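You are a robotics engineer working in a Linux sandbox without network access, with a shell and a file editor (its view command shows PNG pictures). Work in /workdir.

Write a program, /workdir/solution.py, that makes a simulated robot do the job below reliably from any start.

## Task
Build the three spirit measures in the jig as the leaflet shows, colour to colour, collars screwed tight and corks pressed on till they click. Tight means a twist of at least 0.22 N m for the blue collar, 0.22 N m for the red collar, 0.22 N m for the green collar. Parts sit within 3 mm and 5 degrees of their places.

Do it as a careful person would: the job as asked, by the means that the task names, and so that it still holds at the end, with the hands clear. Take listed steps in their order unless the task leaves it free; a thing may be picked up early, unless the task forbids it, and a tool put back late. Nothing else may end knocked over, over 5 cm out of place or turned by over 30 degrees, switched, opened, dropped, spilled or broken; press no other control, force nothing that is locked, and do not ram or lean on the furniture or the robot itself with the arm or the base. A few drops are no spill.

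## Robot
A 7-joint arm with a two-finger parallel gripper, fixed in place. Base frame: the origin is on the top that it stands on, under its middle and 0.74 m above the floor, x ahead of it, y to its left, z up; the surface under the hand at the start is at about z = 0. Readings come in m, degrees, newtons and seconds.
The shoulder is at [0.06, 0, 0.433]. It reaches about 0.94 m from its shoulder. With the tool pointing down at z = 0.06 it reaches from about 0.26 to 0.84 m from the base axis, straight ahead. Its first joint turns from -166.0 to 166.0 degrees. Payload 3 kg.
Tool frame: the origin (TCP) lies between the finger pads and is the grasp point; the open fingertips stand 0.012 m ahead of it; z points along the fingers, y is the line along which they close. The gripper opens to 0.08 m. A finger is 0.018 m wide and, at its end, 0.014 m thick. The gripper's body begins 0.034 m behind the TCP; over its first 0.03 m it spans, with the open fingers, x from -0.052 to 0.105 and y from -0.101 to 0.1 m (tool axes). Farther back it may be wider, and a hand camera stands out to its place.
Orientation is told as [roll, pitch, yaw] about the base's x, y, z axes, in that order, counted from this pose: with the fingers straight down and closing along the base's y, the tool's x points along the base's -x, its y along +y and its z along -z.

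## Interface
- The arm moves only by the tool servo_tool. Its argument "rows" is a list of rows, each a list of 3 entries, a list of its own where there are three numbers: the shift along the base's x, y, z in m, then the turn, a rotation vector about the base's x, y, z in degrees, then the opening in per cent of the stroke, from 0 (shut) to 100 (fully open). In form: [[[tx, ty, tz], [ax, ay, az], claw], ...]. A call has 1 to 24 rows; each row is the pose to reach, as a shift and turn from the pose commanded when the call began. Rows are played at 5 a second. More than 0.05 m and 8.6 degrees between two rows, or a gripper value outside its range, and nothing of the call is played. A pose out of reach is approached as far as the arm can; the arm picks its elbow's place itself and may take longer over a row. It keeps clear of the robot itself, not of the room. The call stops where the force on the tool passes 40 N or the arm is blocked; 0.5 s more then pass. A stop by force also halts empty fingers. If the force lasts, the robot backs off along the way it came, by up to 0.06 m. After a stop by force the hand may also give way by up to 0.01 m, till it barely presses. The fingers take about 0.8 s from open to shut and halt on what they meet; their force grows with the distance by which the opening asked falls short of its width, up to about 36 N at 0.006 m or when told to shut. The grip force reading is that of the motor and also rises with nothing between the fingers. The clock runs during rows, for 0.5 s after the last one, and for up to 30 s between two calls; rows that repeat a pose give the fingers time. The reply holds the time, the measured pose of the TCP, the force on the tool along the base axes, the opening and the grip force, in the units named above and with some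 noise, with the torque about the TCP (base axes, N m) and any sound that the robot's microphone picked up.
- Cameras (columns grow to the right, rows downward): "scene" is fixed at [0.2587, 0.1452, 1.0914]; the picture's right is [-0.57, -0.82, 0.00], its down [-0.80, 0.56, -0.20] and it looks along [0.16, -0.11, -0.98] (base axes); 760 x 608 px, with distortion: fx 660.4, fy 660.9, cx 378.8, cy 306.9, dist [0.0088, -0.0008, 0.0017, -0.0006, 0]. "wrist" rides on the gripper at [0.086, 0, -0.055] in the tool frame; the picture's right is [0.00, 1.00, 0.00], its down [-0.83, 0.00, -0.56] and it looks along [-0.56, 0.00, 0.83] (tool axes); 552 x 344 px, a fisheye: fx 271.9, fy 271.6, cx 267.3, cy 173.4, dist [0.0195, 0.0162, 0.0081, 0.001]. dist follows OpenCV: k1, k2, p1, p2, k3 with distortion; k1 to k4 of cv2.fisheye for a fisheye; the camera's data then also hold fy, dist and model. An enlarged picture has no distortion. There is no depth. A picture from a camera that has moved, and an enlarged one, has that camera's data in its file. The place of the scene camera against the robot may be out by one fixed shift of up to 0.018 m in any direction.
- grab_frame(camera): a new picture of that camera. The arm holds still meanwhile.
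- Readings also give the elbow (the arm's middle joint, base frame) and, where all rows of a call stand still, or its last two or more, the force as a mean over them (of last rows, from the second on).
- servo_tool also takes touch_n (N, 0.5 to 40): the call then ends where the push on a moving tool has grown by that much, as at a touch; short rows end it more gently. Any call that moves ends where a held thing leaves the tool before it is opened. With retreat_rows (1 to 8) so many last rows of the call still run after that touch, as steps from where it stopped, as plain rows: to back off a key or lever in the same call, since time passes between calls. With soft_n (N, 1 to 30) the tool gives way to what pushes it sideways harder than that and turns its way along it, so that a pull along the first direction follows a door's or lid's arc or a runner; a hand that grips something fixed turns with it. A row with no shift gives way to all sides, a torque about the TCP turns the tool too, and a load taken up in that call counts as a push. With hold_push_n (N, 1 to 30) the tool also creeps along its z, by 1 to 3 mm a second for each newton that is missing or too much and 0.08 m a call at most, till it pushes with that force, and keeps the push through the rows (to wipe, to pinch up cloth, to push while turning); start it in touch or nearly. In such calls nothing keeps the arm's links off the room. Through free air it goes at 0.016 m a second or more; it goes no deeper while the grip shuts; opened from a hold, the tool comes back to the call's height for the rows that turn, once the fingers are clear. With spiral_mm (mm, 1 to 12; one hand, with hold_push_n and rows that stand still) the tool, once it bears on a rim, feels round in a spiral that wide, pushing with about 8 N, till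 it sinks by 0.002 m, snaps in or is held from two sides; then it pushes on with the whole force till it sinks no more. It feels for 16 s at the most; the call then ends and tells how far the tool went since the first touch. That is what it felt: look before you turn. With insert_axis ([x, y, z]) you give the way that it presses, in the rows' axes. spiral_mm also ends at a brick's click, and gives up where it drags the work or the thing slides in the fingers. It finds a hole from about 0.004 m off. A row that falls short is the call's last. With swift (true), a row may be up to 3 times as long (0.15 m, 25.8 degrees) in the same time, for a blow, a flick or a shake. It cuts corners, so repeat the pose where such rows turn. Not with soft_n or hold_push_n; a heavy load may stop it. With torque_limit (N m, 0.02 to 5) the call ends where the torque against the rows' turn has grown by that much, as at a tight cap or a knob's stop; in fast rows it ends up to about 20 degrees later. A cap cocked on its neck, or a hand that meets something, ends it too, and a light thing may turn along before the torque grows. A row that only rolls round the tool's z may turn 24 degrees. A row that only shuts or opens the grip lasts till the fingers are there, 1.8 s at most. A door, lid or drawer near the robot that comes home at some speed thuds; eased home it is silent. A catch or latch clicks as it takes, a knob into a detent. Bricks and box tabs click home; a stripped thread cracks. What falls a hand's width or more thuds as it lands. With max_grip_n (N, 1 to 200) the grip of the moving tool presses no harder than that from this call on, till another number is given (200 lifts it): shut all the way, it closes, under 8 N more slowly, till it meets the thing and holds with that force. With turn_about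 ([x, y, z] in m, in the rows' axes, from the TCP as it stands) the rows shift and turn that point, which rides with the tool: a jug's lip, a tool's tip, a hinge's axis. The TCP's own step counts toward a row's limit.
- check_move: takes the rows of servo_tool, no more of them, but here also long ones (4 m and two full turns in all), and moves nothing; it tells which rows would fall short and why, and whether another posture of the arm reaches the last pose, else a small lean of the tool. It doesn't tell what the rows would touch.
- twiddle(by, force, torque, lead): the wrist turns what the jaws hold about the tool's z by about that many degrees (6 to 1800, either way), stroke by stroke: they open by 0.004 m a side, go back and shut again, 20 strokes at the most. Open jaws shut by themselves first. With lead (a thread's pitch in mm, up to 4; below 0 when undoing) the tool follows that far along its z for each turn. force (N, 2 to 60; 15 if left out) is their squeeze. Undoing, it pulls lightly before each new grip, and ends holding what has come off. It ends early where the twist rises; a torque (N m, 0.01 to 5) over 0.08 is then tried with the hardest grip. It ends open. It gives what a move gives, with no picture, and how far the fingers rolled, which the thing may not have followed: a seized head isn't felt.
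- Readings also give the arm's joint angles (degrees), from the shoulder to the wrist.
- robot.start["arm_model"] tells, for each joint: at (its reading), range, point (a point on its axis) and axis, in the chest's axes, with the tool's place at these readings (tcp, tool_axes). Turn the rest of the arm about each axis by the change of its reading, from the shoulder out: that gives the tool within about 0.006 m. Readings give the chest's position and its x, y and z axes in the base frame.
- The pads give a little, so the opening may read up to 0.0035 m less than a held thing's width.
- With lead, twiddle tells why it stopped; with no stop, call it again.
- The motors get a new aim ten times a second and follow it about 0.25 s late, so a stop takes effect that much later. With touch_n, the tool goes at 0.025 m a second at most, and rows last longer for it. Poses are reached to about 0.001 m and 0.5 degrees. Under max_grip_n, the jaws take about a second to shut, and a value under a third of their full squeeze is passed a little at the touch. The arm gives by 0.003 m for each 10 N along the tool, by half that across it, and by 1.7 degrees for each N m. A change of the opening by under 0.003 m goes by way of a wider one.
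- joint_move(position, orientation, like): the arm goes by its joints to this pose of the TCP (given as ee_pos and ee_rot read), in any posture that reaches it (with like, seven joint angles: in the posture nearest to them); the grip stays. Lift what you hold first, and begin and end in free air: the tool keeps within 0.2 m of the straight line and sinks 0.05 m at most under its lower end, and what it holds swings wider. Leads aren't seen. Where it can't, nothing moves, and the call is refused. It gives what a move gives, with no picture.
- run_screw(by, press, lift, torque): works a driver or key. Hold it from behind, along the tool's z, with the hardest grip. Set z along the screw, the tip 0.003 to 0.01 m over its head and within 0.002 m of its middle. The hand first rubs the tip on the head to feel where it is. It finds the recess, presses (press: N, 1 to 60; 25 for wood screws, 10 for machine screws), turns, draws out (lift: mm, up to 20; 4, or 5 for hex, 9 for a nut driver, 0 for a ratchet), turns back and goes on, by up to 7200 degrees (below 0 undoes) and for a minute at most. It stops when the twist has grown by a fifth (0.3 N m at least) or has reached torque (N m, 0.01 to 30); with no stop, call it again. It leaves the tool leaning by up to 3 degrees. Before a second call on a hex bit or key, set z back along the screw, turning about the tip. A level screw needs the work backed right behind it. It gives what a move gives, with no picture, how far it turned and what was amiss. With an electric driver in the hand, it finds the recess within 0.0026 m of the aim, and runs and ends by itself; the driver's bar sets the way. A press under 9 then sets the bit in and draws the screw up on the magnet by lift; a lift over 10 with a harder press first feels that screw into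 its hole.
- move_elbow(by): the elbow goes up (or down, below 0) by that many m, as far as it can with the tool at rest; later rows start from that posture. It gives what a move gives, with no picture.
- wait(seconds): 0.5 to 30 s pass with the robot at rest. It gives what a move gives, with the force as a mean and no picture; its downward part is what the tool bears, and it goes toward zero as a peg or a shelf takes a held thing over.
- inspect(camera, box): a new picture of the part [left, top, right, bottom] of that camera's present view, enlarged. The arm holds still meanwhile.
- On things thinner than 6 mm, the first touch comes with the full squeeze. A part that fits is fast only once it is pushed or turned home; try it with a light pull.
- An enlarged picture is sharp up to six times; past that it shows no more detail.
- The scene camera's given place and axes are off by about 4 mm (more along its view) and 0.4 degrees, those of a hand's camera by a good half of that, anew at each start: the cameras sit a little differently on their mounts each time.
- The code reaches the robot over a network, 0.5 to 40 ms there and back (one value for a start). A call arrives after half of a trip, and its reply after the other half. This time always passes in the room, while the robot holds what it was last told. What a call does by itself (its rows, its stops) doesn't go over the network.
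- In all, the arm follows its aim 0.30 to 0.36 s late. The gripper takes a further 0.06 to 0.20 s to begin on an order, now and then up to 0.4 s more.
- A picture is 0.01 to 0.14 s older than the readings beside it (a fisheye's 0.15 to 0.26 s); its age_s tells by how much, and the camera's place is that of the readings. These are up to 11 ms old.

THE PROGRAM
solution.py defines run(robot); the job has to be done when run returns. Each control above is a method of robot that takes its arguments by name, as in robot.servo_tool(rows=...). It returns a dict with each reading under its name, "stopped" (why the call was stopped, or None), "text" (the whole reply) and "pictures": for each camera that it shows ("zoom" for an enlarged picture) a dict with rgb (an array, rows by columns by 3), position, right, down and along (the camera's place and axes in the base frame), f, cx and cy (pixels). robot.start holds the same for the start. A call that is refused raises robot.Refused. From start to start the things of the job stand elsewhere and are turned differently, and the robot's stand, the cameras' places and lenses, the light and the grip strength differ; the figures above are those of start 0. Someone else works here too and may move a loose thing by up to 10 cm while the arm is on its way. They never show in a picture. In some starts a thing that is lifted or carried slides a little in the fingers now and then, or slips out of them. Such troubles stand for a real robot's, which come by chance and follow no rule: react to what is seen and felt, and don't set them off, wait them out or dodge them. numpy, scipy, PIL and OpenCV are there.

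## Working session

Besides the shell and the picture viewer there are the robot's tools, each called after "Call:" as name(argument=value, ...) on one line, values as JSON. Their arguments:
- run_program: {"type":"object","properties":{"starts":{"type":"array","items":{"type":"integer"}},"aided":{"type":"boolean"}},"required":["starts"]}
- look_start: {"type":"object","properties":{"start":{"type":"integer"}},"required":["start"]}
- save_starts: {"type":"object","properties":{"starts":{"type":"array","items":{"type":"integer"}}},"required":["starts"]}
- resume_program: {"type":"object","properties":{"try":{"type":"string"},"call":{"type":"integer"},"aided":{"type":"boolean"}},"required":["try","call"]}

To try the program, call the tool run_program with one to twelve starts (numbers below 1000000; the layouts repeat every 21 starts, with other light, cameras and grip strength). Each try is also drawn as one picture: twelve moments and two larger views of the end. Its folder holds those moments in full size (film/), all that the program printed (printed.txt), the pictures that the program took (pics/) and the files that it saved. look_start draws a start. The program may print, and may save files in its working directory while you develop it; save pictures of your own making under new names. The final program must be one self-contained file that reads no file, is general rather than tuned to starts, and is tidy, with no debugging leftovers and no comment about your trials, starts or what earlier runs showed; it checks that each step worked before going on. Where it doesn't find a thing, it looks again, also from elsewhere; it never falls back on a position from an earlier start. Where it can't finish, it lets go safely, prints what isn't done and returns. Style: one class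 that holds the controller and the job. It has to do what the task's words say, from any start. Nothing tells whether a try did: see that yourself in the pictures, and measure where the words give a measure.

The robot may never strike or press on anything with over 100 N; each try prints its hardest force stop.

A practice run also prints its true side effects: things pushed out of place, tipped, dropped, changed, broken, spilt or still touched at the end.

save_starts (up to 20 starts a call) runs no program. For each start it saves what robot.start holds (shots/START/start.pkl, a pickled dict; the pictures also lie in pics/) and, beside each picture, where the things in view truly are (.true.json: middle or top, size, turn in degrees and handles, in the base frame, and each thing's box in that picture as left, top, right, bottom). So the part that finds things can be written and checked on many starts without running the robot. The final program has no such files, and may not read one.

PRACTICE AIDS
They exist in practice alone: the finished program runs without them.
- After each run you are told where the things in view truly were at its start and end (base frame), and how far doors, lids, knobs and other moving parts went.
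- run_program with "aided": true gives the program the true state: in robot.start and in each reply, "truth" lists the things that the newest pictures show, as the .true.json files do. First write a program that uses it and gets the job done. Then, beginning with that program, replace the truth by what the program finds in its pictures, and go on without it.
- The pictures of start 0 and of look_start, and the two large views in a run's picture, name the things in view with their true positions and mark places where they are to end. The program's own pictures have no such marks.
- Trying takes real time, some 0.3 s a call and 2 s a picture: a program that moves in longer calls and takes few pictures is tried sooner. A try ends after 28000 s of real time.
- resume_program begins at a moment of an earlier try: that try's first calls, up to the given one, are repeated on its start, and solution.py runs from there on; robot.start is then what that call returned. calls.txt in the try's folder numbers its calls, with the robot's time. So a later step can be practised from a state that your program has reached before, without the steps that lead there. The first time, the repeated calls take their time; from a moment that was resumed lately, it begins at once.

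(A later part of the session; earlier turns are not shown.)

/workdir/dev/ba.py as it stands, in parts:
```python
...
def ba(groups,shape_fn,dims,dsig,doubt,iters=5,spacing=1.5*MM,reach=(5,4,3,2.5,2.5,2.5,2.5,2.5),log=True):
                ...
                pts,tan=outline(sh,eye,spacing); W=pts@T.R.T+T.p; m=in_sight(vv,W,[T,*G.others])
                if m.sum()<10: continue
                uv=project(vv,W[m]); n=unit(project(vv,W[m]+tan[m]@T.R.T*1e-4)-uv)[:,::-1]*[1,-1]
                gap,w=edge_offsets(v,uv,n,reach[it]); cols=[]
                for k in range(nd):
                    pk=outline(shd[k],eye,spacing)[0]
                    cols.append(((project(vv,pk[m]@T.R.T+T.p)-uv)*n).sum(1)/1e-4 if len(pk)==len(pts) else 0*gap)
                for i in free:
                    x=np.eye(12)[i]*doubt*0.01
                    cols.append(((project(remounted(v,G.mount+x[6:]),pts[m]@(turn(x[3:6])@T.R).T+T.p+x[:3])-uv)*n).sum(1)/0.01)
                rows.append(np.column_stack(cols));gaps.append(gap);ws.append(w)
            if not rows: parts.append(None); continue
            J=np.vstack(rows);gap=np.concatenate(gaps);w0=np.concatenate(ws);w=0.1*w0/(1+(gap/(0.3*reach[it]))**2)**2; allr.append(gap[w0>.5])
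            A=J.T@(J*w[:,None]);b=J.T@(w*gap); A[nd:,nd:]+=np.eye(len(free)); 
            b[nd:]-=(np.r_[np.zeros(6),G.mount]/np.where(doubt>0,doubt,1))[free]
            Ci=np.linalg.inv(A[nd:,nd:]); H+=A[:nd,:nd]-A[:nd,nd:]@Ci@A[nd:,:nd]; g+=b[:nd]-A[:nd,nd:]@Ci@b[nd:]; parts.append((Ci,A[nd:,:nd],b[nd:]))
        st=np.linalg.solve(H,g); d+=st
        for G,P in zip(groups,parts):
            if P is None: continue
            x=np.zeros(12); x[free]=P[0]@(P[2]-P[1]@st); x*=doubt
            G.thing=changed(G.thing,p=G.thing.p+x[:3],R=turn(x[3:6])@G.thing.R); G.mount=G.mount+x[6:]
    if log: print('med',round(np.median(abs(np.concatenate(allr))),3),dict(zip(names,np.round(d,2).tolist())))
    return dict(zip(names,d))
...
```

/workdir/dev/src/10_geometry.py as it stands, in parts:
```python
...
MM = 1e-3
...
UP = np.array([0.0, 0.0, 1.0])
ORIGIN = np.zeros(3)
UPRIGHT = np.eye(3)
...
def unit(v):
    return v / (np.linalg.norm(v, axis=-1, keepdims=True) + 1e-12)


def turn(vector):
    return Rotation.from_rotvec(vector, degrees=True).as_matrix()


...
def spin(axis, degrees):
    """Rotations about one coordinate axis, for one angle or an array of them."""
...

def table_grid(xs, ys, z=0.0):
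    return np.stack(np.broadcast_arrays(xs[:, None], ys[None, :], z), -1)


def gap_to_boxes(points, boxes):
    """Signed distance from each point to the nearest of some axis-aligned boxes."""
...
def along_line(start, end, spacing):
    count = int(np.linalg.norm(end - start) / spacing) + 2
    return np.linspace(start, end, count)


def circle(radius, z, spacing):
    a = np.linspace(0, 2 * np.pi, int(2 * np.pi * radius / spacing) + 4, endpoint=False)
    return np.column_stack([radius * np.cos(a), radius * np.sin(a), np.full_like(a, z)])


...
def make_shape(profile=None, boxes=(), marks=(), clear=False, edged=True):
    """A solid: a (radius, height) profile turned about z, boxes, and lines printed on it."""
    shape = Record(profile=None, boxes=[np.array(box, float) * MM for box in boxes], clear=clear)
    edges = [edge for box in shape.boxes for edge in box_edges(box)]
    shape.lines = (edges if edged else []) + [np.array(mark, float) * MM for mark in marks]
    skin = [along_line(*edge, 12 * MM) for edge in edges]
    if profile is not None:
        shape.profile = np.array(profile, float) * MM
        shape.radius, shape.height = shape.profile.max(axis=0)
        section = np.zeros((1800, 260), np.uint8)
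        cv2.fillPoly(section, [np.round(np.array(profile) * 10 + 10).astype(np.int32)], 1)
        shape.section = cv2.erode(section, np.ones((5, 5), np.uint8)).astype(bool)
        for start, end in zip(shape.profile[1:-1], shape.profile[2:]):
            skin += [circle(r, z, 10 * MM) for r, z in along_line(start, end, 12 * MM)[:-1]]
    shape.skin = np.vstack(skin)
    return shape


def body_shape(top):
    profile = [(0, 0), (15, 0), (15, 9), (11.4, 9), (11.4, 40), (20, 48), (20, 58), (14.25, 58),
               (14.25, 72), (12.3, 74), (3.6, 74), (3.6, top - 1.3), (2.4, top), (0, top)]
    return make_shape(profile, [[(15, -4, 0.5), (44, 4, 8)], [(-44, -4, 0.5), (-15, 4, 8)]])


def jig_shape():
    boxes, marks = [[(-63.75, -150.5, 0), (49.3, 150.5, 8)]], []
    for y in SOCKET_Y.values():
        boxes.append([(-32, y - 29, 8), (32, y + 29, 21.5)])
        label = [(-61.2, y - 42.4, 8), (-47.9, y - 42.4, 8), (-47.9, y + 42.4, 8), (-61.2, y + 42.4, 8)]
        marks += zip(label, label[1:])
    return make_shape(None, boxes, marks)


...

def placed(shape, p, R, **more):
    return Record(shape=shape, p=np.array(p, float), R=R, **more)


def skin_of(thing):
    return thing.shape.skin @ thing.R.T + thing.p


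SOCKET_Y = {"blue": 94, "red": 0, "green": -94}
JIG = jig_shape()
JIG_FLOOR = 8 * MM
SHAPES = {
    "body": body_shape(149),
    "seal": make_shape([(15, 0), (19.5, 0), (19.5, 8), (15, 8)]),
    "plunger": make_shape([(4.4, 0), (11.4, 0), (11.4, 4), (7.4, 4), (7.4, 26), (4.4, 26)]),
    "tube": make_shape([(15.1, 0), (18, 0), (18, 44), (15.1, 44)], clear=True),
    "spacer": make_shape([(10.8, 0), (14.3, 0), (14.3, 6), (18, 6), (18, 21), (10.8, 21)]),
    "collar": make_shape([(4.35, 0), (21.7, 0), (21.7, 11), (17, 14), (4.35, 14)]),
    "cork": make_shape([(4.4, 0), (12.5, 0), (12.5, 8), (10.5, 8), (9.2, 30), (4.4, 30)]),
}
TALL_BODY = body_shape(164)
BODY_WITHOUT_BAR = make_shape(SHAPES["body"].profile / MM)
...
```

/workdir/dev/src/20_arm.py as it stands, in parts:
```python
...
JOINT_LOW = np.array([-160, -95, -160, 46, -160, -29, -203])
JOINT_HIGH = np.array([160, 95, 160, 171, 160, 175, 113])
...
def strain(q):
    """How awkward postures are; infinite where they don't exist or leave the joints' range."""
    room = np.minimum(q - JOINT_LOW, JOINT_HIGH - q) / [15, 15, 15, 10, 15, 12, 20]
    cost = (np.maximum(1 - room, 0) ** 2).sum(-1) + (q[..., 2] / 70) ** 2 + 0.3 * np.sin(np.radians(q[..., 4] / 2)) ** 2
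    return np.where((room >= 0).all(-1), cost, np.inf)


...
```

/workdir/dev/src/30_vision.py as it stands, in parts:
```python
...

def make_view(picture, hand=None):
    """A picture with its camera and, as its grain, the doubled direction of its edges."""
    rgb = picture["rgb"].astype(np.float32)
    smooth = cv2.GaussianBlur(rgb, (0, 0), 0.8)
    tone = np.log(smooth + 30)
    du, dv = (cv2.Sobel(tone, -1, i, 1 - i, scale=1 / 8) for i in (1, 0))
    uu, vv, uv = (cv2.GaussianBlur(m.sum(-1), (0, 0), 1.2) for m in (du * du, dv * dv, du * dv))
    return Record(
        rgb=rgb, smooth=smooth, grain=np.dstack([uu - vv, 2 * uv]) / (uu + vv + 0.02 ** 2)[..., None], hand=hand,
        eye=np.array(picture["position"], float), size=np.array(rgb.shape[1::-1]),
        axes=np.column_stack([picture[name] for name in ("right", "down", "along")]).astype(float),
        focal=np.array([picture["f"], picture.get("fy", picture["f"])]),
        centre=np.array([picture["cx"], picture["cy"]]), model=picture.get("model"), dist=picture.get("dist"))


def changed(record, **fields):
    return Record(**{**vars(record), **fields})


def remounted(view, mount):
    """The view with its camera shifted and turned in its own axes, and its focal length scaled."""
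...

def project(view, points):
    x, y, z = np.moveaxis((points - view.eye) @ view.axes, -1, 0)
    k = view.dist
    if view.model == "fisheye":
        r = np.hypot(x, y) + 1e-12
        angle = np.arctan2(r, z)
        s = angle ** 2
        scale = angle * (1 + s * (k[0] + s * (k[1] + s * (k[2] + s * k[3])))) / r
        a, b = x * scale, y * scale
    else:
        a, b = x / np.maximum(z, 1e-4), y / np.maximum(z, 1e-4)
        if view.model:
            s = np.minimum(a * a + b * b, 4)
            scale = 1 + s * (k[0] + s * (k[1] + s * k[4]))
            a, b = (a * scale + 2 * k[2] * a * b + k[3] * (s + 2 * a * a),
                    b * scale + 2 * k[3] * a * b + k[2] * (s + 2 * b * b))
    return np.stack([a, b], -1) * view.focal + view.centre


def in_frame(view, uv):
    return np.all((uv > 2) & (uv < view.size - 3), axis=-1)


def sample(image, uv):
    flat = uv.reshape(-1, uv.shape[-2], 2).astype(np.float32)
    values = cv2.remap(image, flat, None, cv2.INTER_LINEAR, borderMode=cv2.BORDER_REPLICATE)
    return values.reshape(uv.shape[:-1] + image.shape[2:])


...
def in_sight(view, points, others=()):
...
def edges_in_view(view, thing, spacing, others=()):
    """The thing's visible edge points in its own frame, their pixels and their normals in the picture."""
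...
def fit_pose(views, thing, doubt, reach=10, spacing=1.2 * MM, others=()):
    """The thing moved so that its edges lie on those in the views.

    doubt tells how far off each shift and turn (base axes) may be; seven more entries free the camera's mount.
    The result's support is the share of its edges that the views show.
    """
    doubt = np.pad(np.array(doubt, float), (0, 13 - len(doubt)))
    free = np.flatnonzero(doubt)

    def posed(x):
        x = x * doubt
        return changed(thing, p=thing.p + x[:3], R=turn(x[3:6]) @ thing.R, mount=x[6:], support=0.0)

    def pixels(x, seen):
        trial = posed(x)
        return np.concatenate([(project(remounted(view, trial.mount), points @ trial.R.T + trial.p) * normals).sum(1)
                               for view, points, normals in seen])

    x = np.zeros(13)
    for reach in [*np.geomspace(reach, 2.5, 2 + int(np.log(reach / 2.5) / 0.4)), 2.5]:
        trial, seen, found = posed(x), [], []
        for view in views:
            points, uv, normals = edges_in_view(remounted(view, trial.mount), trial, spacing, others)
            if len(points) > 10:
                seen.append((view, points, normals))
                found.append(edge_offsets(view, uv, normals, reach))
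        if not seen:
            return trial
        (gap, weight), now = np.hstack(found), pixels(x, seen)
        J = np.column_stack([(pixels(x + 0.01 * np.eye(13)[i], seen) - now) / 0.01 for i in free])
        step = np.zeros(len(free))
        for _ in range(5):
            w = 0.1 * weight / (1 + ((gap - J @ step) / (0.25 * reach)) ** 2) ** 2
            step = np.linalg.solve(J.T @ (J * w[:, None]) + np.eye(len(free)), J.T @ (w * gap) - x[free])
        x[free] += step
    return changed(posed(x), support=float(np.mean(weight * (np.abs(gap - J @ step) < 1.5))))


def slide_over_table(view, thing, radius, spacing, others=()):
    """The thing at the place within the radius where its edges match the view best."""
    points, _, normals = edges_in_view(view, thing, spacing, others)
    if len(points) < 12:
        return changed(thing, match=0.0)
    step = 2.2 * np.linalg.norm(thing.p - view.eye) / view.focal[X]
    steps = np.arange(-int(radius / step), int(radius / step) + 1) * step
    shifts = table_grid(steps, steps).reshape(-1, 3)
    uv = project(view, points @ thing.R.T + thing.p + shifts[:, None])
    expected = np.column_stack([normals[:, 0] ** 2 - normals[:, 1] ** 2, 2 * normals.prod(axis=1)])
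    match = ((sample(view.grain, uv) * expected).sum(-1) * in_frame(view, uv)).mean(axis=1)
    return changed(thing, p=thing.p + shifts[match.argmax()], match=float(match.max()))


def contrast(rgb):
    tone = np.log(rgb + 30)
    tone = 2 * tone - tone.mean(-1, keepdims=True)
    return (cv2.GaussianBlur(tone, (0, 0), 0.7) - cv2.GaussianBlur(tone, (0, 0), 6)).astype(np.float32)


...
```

View /tmp/a.png

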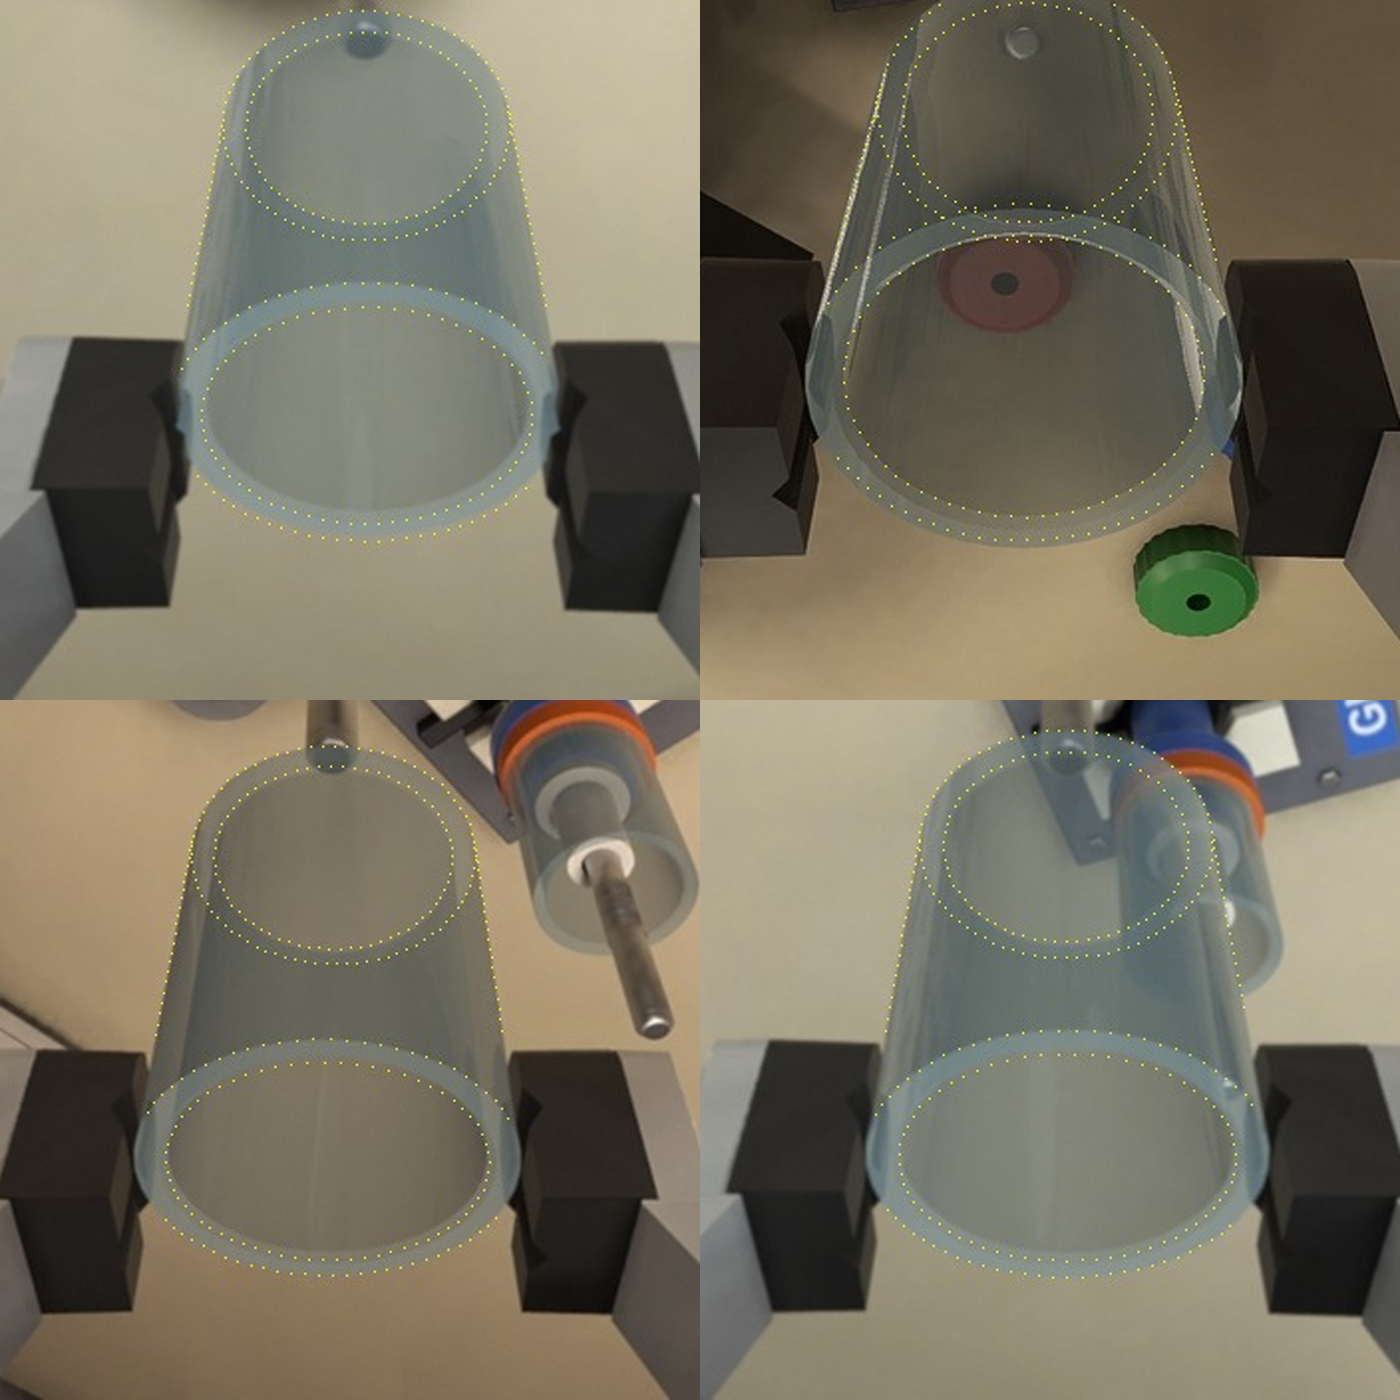

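```bash
cd /workdir/dev && cp -r src src_v1 && python - <<'E'
def sub(f,*pairs):
    s=open(f).read()
    for a,b in pairs:
        assert s.count(a)==1,(f,a,s.count(a))
        s=s.replace(a,b)
    open(f,'w').write(s)
sub('src/10_geometry.py',
('''    profile = [(0, 0), (15, 0), (15, 9), (11.4, 9), (11.4, 40), (20, 48), (20, 58), (14.25, 58),
               (14.25, 72), (12.3, 74), (3.6, 74), (3.6, top - 1.3), (2.4, top), (0, top)]
    return make_shape(profile, [[(15, -4, 0.5), (44, 4, 8)], [(-44, -4, 0.5), (-15, 4, 8)]])''',
'''    profile = [(0, 0), (15, 0), (15, 8.7), (11.4, 8.7), (11.4, 40), (20, 48.6), (20, 58.1), (14.5, 58.1),
               (14.5, 71.2), (12.55, 74.2), (3.8, 74.2), (3.8, top - 1.3), (2.4, top), (0, top)]
    return make_shape(profile, [[(15, -3.8, 0), (43.8, 3.8, 6.9)], [(-43.8, -3.8, 0), (-15, 3.8, 6.9)]])'''),
('[[(-63.75, -150.5, 0), (49.3, 150.5, 8)]]','[[(-64, -151.7, 0), (49.5, 151.7, 8)]]'),
('(32, y + 29, 21.5)','(32, y + 29, 21.9)'),
('[(-61.2, y - 42.4, 8), (-47.9, y - 42.4, 8), (-47.9, y + 42.4, 8), (-61.2, y + 42.4, 8)]','[(-61.2, y - 42.5, 8), (-48, y - 42.5, 8), (-48, y + 42.5, 8), (-61.2, y + 42.5, 8)]'),
('{"blue": 94, "red": 0, "green": -94}','{"blue": 95, "red": 0, "green": -95}'),
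('JIG_FLOOR = 8 * MM','JIG_FLOOR, JIG_TOP = 8 * MM, 22 * MM'),
('body_shape(149)','body_shape(149.2)'),('body_shape(164)','body_shape(164.2)'),
('[(15, 0), (19.5, 0), (19.5, 8), (15, 8)]','[(15.05, 0), (19.6, 0), (19.6, 7.3), (15.05, 7.3)]'),
('[(4.4, 0), (11.4, 0), (11.4, 4), (7.4, 4), (7.4, 26), (4.4, 26)]','[(4.5, 0), (11.5, 0), (11.5, 3.9), (7.5, 3.9), (7.5, 25.9), (4.5, 25.9)]'),
('[(15.1, 0), (18, 0), (18, 44), (15.1, 44)]','[(15.15, 0), (18, 0), (18, 44), (15.15, 44)]'),
('[(10.8, 0), (14.3, 0), (14.3, 6), (18, 6), (18, 21), (10.8, 21)]','[(11, 0), (14.85, 0), (14.85, 6), (18, 6), (18, 21), (11, 21)]'),
('[(4.35, 0), (21.7, 0), (21.7, 11), (17, 14), (4.35, 14)]','[(4.4, 0), (21.9, 0), (21.9, 11.1), (17, 14), (4.4, 14)]'),
('''def table_grid(xs, ys, z=0.0):
    return np.stack(np.broadcast_arrays(xs[:, None], ys[None, :], z), -1)
''','''def aligning(start, end):
    """The smallest rotation that takes one direction to another."""
    axis = np.cross(start, end)
    return turn(unit(axis) * np.degrees(np.arctan2(np.linalg.norm(axis), start @ end)))


def directions(step):
    """Directions spread evenly over the sphere, about step apart."""
    count = int(4 * np.pi / np.radians(step) ** 2)
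    z, around = np.linspace(1, -1, 2 * count + 1)[1::2], np.arange(count) * np.pi * (3 - np.sqrt(5))
    return np.column_stack([np.sqrt(1 - z * z) * np.cos(around), np.sqrt(1 - z * z) * np.sin(around), z])


def steps_within(reach, step):
    return np.arange(-int(reach / step), int(reach / step) + 1) * step


def table_grid(xs, ys, z=0.0):
    return np.stack(np.broadcast_arrays(xs[:, None], ys[None, :], z), -1)


def level_distance(a, b):
    return np.linalg.norm((a - b)[..., :Z], axis=-1)
'''),
('''def placed(shape, p, R, **more):''','''def changed(record, **fields):
    return Record(**{**vars(record), **fields})


def placed(shape, p, R, **more):'''),
('''    return thing.shape.skin @ thing.R.T + thing.p
''','''    return thing.shape.skin @ thing.R.T + thing.p


def gap_to(points, fixture):
    return gap_to_boxes((points - fixture.p) @ fixture.R, fixture.shape.boxes)
'''),
('''        for start, end in zip(shape.profile[1:-1], shape.profile[2:]):
            skin += [circle(r, z, 10 * MM) for r, z in along_line(start, end, 12 * MM)[:-1]]''','''        for start, end in zip(shape.profile[1:-1], shape.profile[2:]):
            skin += [circle(r, z, 7 * MM) for r, z in along_line(start, end, 10 * MM)[:-1]]'''),
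)
sub('src/20_arm.py',
('''    room = np.minimum(q - JOINT_LOW, JOINT_HIGH - q) / [15, 15, 15, 10, 15, 12, 20]
''','''    folding = 10 * np.sin(np.radians(q[..., 2:3])) ** 2 * np.eye(7)[3]
    room = np.minimum(q - JOINT_LOW, JOINT_HIGH - folding - q) / [15, 15, 15, 10, 15, 12, 20]
'''),
('''    """How awkward postures are; infinite where they don't exist or leave the joints' range."""''',
'''    """How awkward postures are; infinite where they don't exist, leave the joints' range or fold onto the shoulder."""'''))
s=open('src/30_vision.py').read()
a=s.index('def make_view('); b=s.index('def project(')
s=s[:a]+'''def texture(rgb):
    """A picture, smoothed too, and as its grain the doubled direction of its edges."""
    rgb = rgb.astype(np.float32)
    smooth = cv2.GaussianBlur(rgb, (0, 0), 0.8)
    tone = np.log(smooth + 30)
    du, dv = (cv2.Sobel(tone, -1, i, 1 - i, scale=1 / 8) for i in (1, 0))
    uu, vv, uv = (cv2.GaussianBlur(m.sum(-1), (0, 0), 1.2) for m in (du * du, dv * dv, du * dv))
    grain = np.dstack([uu - vv, 2 * uv]) / (uu + vv + 0.02 ** 2)[..., None]
    return {"rgb": rgb, "smooth": smooth, "grain": grain, "size": np.array(rgb.shape[1::-1])}


def make_view(picture, hand=None):
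    """A picture with its camera; hand is the tool's pose and opening, where the fingers may hide things."""
    return Record(
        **texture(picture["rgb"]), hand=hand, eye=np.array(picture["position"], float),
        axes=np.column_stack([picture[name] for name in ("right", "down", "along")]).astype(float),
        focal=np.array([picture["f"], picture.get("fy", picture["f"])]),
        centre=np.array([picture["cx"], picture["cy"]]), model=picture.get("model"), dist=picture.get("dist"))


def remounted(view, mount):
    """The view with its camera shifted and turned in its own axes."""
    return changed(view, eye=view.eye + view.axes @ mount[:3], axes=view.axes @ turn(mount[3:]))


def pixel_size(view, point):
    return np.linalg.norm(point - view.eye) / view.focal[X]


def shrunk(view, point, pixel):
    """The view made so coarse that a pixel has the given size at the point."""
    size = np.round(view.size * min(pixel_size(view, point) / pixel, 1)).astype(int)
    scale = size / view.size
    return changed(view, **texture(cv2.resize(view.rgb, size, interpolation=cv2.INTER_AREA)),
                   focal=view.focal * scale, centre=(view.centre + 0.5) * scale - 0.5)


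'''+s[b:]
s=s.replace('seven more entries','six more entries').replace('(0, 13 - len(doubt))','(0, 12 - len(doubt))').replace('np.zeros(13)','np.zeros(12)').replace('np.eye(13)','np.eye(12)')
a=s.index('def slide_over_table('); b=s.index('def contrast(')
s=s[:a]+'''def best_shift(views, thing, shifts, spacing, others=()):
    """The thing moved by the shift at which its edges match the grain of the views best."""
    match = np.zeros(len(shifts))
    for view in views:
        points, _, normals = edges_in_view(view, thing, spacing, others)
        if len(points) >= 12:
            uv = project(view, points @ thing.R.T + thing.p + shifts[:, None])
            expected = np.column_stack([normals[:, 0] ** 2 - normals[:, 1] ** 2, 2 * normals.prod(axis=1)])
            match += ((sample(view.grain, uv) * expected).sum(-1) * in_frame(view, uv)).mean(axis=1) / len(views)
    return changed(thing, p=thing.p + shifts[match.argmax()], match=float(match.max()))


def slide_over_table(view, thing, radius, spacing, others=()):
    steps = steps_within(radius, 2.2 * pixel_size(view, thing.p))
    return best_shift([view], thing, table_grid(steps, steps).reshape(-1, 3), spacing, others)


def without(view, things):
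    """The view with the edges of known things wiped from its grain."""
    keep = np.ones(view.size[::-1], np.uint8)
    for thing in things:
        uv = edges_in_view(view, thing, 1.5 * pixel_size(view, thing.p))[1].round().astype(int)
        keep[uv[:, 1], uv[:, 0]] = 0
    return changed(view, grain=view.grain * cv2.erode(keep, np.ones((4, 4), np.uint8))[..., None])


'''+s[b:]
open('src/30_vision.py','w').write(s)
E
cat > src/40_parts.py <<'E'
# ---------------------------------------------------------------- the parts

COLOURS = tuple(SOCKET_Y)
LEAFLET_STEPS = [("body", COLOURS), ("seal", COLOURS), ("plunger", COLOURS), ("tube", COLOURS),
                 ("spacer", ("red",)), ("collar", COLOURS), ("cork", COLOURS)]

# In millimetres. grip: the height at which the pads take the part; width: between the pads there;
# centre: the middle of its bulk; seat: its height on a short body; lying: how far its axis leans when it has toppled;
# entry: how far over its seat a part with a wide bore begins to fit; proud: how far over its seat it may stop at first;
# paint: rings (radius, height) on it that have one of its tints; badge: rings in the colour of its measure.
KINDS = {
    "body": Record(grip=118, width=7.6, centre=45, seat=0, lying=(84, 96, 108), entry=15, proud=0,
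                   paint=[(17, 58.1), (20, 53)], tints=COLOURS, badge=[(17, 58.1), (20, 53)]),
    "seal": Record(grip=3.6, width=39.2, centre=3.6, seat=59, lying=(90,), entry=16, proud=0,
                   paint=[(17.3, 7.3), (19.6, 3.6)], tints=("orange",), badge=None),
    "plunger": Record(grip=21, width=15, centre=13, seat=74.2, lying=(100,), entry=None, proud=0,
                      paint=[(6, 25.9), (7.5, 15)], tints=("pale",), badge=None),
    "tube": Record(grip=40, width=36, centre=22, seat=67, lying=(90,), entry=8, proud=0,
                   paint=[(16.5, 44)], tints=("pale",), badge=None),
    "spacer": Record(grip=18, width=36, centre=11, seat=89.8, lying=(90,), entry=7, proud=0,
                     paint=[(14.5, 21), (18, 13)], tints=("pale",), badge=None),
    "collar": Record(grip=6, width=43.8, centre=7, seat=111, lying=(90,), entry=None, proud=5,
                     paint=[(12, 14), (12, 0)], tints=COLOURS, badge=[(12, 14), (12, 0)]),
    "cork": Record(grip=19, width=19.8, centre=15, seat=125.5, lying=(98,), entry=None, proud=7,
                   paint=[(6.8, 30), (9.8, 20)], tints=("tan",), badge=[(11.7, 8), (12.5, 4)]),
}
SAME_BOTH_WAYS = ("seal", "tube")
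SPACER_RISE = 15 * MM

# Log ratios against the table (red over green, blue over yellow): washed out by glare, and at their richest.
TINTS = {"pale": [(-0.03, 0.08), (-0.12, 0.27)], "tan": [(0.1, -0.2), (0.18, -0.35)],
         "orange": [(0.4, -0.42), (0.6, -1.0)], "red": [(0.35, -0.07), (1.3, -0.6)],
         "green": [(-0.22, 0.09), (-0.85, -0.08)], "blue": [(-0.16, 0.45), (-0.65, 1.15)]}


def make_part(kind, colour, p, R, **more):
    shape = TALL_BODY if (kind, colour) == ("body", "red") else SHAPES[kind]
    return placed(shape, p, R, kind=kind, colour=colour if KINDS[kind].badge else None, **more)


def name_of(part):
    return part.kind, part.colour


def centre_of(part):
    return part.p + part.R[:, Z] * KINDS[part.kind].centre * MM


def turned(part, R):
    """The part with other axes and the same centre."""
    return changed(part, R=R, p=centre_of(part) - R[:, Z] * KINDS[part.kind].centre * MM)


def rest_poses(kind, spot, fallen):
    """The ways in which a part can rest on a level surface, with its centre over the spot."""
    part = placed(BODY_WITHOUT_BAR if kind == "body" else SHAPES[kind], spot, UPRIGHT, kind=kind)
    axes = [UPRIGHT]
    if fallen:
        yaws = range(0, 180 if kind in SAME_BOTH_WAYS else 360, 10 if kind == "body" else 15)
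        axes += [spin(Z, yaw) @ spin(Y, tilt) for yaw in yaws for tilt in KINDS[kind].lying]
        axes += [spin(Y, 180)] * (kind not in ("body", *SAME_BOTH_WAYS))
    for R in axes:
        pose = turned(part, R)
        yield changed(pose, p=pose.p + UP * (spot[Z] - skin_of(pose)[:, Z].min()))


def tint_of(view, part, rings, others=()):
    """The tint of some rings on the part, against the table."""
    on_part = np.vstack([circle(radius * MM, z * MM, 1.5 * MM) for radius, z in rings]) @ part.R.T + part.p
    on_table = np.vstack([circle(radius, 0, 4 * MM) for radius in (0.035, 0.07)]) + centre_of(part) * [1, 1, 0]
    tones = []
    for points in (on_part, on_table):
        points = points[in_sight(view, points, [part, *others])]
        if len(points) < 3:
            return np.full(2, np.nan)
        tones.append(np.log(np.median(sample(view.rgb, project(view, points)), axis=0) + 8))
    red, green, blue = tones[0] - tones[1]
    return np.array([red - green, blue - (red + green) / 2])


def tint_misfit(tint, name):
    faint, rich = np.array(TINTS[name])
    share = np.clip((tint - faint) @ (rich - faint) / np.sum((rich - faint) ** 2), 0, 1)
    return np.nan_to_num(np.linalg.norm(tint - faint - share * (rich - faint)), nan=0.2)


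def colour_of(views, part, others):
    tint = sum(np.nan_to_num(tint_of(view, part, KINDS[part.kind].badge, others)) for view in views)
    return max(COLOURS, key=lambda name: unit(np.array(TINTS[name][1])) @ tint)


def with_bar_found(views, body, others):
    rolls = [changed(body, R=body.R @ spin(Z, roll)) for roll in range(0, 180, 4)]
    return max((best_shift(views, roll, ORIGIN[None], 3 * MM, others) for roll in rolls), key=lambda roll: roll.match)


def recognise(views, spot, radius, others, kinds=KINDS, fallen=False):
    """The resting part that explains best what the views show near a spot."""
    best = Record(score=-np.inf)
    for kind in kinds:
        tall = kind == "body"
        for guess in rest_poses(kind, spot, fallen):
            sightings = []
            for view in views:
                found = slide_over_table(view, guess, radius + 0.015 * tall, 3 * MM, () if fallen else others)
                if found.match > best.score - 0.3:
                    tint = tint_of(view, found, KINDS[kind].paint, others)
                    found.match -= 1.5 * max(min(tint_misfit(tint, name) for name in KINDS[kind].tints) - 0.06, 0)
                sightings.append(changed(found, view=view))
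            first, *_, second = 2 * sorted(sightings, key=lambda sighting: -sighting.match)[:2]
            discord = np.clip(np.linalg.norm(first.p - second.p) / 0.04 - 0.25, 0, 0.15)
            score = (first.match + second.match) / 2 - discord + 0.08 * tall
            if score > best.score:
                best = changed(first, score=score, second=second)
    colour = colour_of([best.view, best.second.view], best, others) if KINDS[best.kind].badge else None
    part = make_part(best.kind, colour, best.p, best.R, score=best.score, fallen=fallen)
    return with_bar_found([best.view], part, others) if best.kind == "body" else part


def search_pose(views, part, spread, reach, others=()):
    """The part at the pose that the views support best, with its axis within spread and its centre within reach."""
    coarse = [without(shrunk(view, part.p, MM), others) for view in views]
    shifts = np.stack(np.meshgrid(*[steps_within(far, 2.2 * MM) for far in reach]), -1).reshape(-1, 3)
    axes = directions(5 if part.kind == "body" else min(13, spread / 3))
    axes = axes[axes @ part.R[:, Z] >= np.cos(np.radians(spread))]
    guesses = [best_shift(coarse, turned(part, aligning(part.R[:, Z], axis) @ part.R), shifts, 4 * MM) for axis in axes]
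    guesses = sorted(guesses, key=lambda guess: -guess.match)[:8]
    if part.kind == "body":
        guesses = [with_bar_found(coarse, guess, others) for guess in guesses[:3]]
    pixels = 3 * MM / pixel_size(views[0], part.p)
    fits = [fit_pose(views, guess, [2 * MM] * 3 + [6] * 3, max(pixels, 6), others=others) for guess in [part, *guesses]]
    best = max(fits, key=lambda fit: fit.support)
    return turned(best, best.R @ spin(Y, 180)) if best.kind in SAME_BOTH_WAYS and best.R[Z] @ part.R[Z] < 0 else best


def busy_spots(views, floor, fixtures):
    """Points of a grid on the table round which the views show edges of many directions."""
    free = np.all([gap_to(floor, fixture) > 8 * MM for fixture in fixtures], axis=0)
    total, count = 0, 0
    for view in views:
        seen = (in_sight(view, floor, fixtures) & free).astype(np.float32)
        grain = sample(view.grain, project(view, floor)) * seen[..., None]
        straight = np.linalg.norm(cv2.GaussianBlur(grain, (0, 0), 3.5), axis=-1)
        total = total + seen * (cv2.GaussianBlur(np.linalg.norm(grain, axis=-1), (0, 0), 3.5) - straight)
        count = count + seen
    busy = cv2.GaussianBlur(total / np.maximum(count, 1), (0, 0), 2)
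    return floor[(busy == maximum_filter(busy, 9)) & (busy > 0.12)] * [1, 1, 0]


def views_of(spot, views, others):
    """Up to three views that show the surface round a spot, nearest first."""
    ring = spot + circle(0.025, 0.02, 0.02)
    return sorted((view for view in views if in_sight(view, ring, others).mean() > 0.75),
                  key=lambda view: np.linalg.norm(view.eye - spot))[:3]


E
cat > src/45_consts.py <<'E'
FULL_OPENING = 0.08
CAMERA_PITCH = 29
MOUNT_DOUBT = [3 * MM, 3 * MM, 5 * MM, 0.4, 0.4, 0.4]
SURVEY_AIMS = [(0.18, -0.38), (-0.08, -0.38), (-0.08, -0.13), (0.17, -0.13),
               (0.17, 0.13), (-0.08, 0.13), (-0.08, 0.38), (0.18, 0.38)]
COLLAR_TORQUE = 0.3
THREAD_PITCH = 1.25
ATTEMPTS = 10


E
```

```text
(no output)
```

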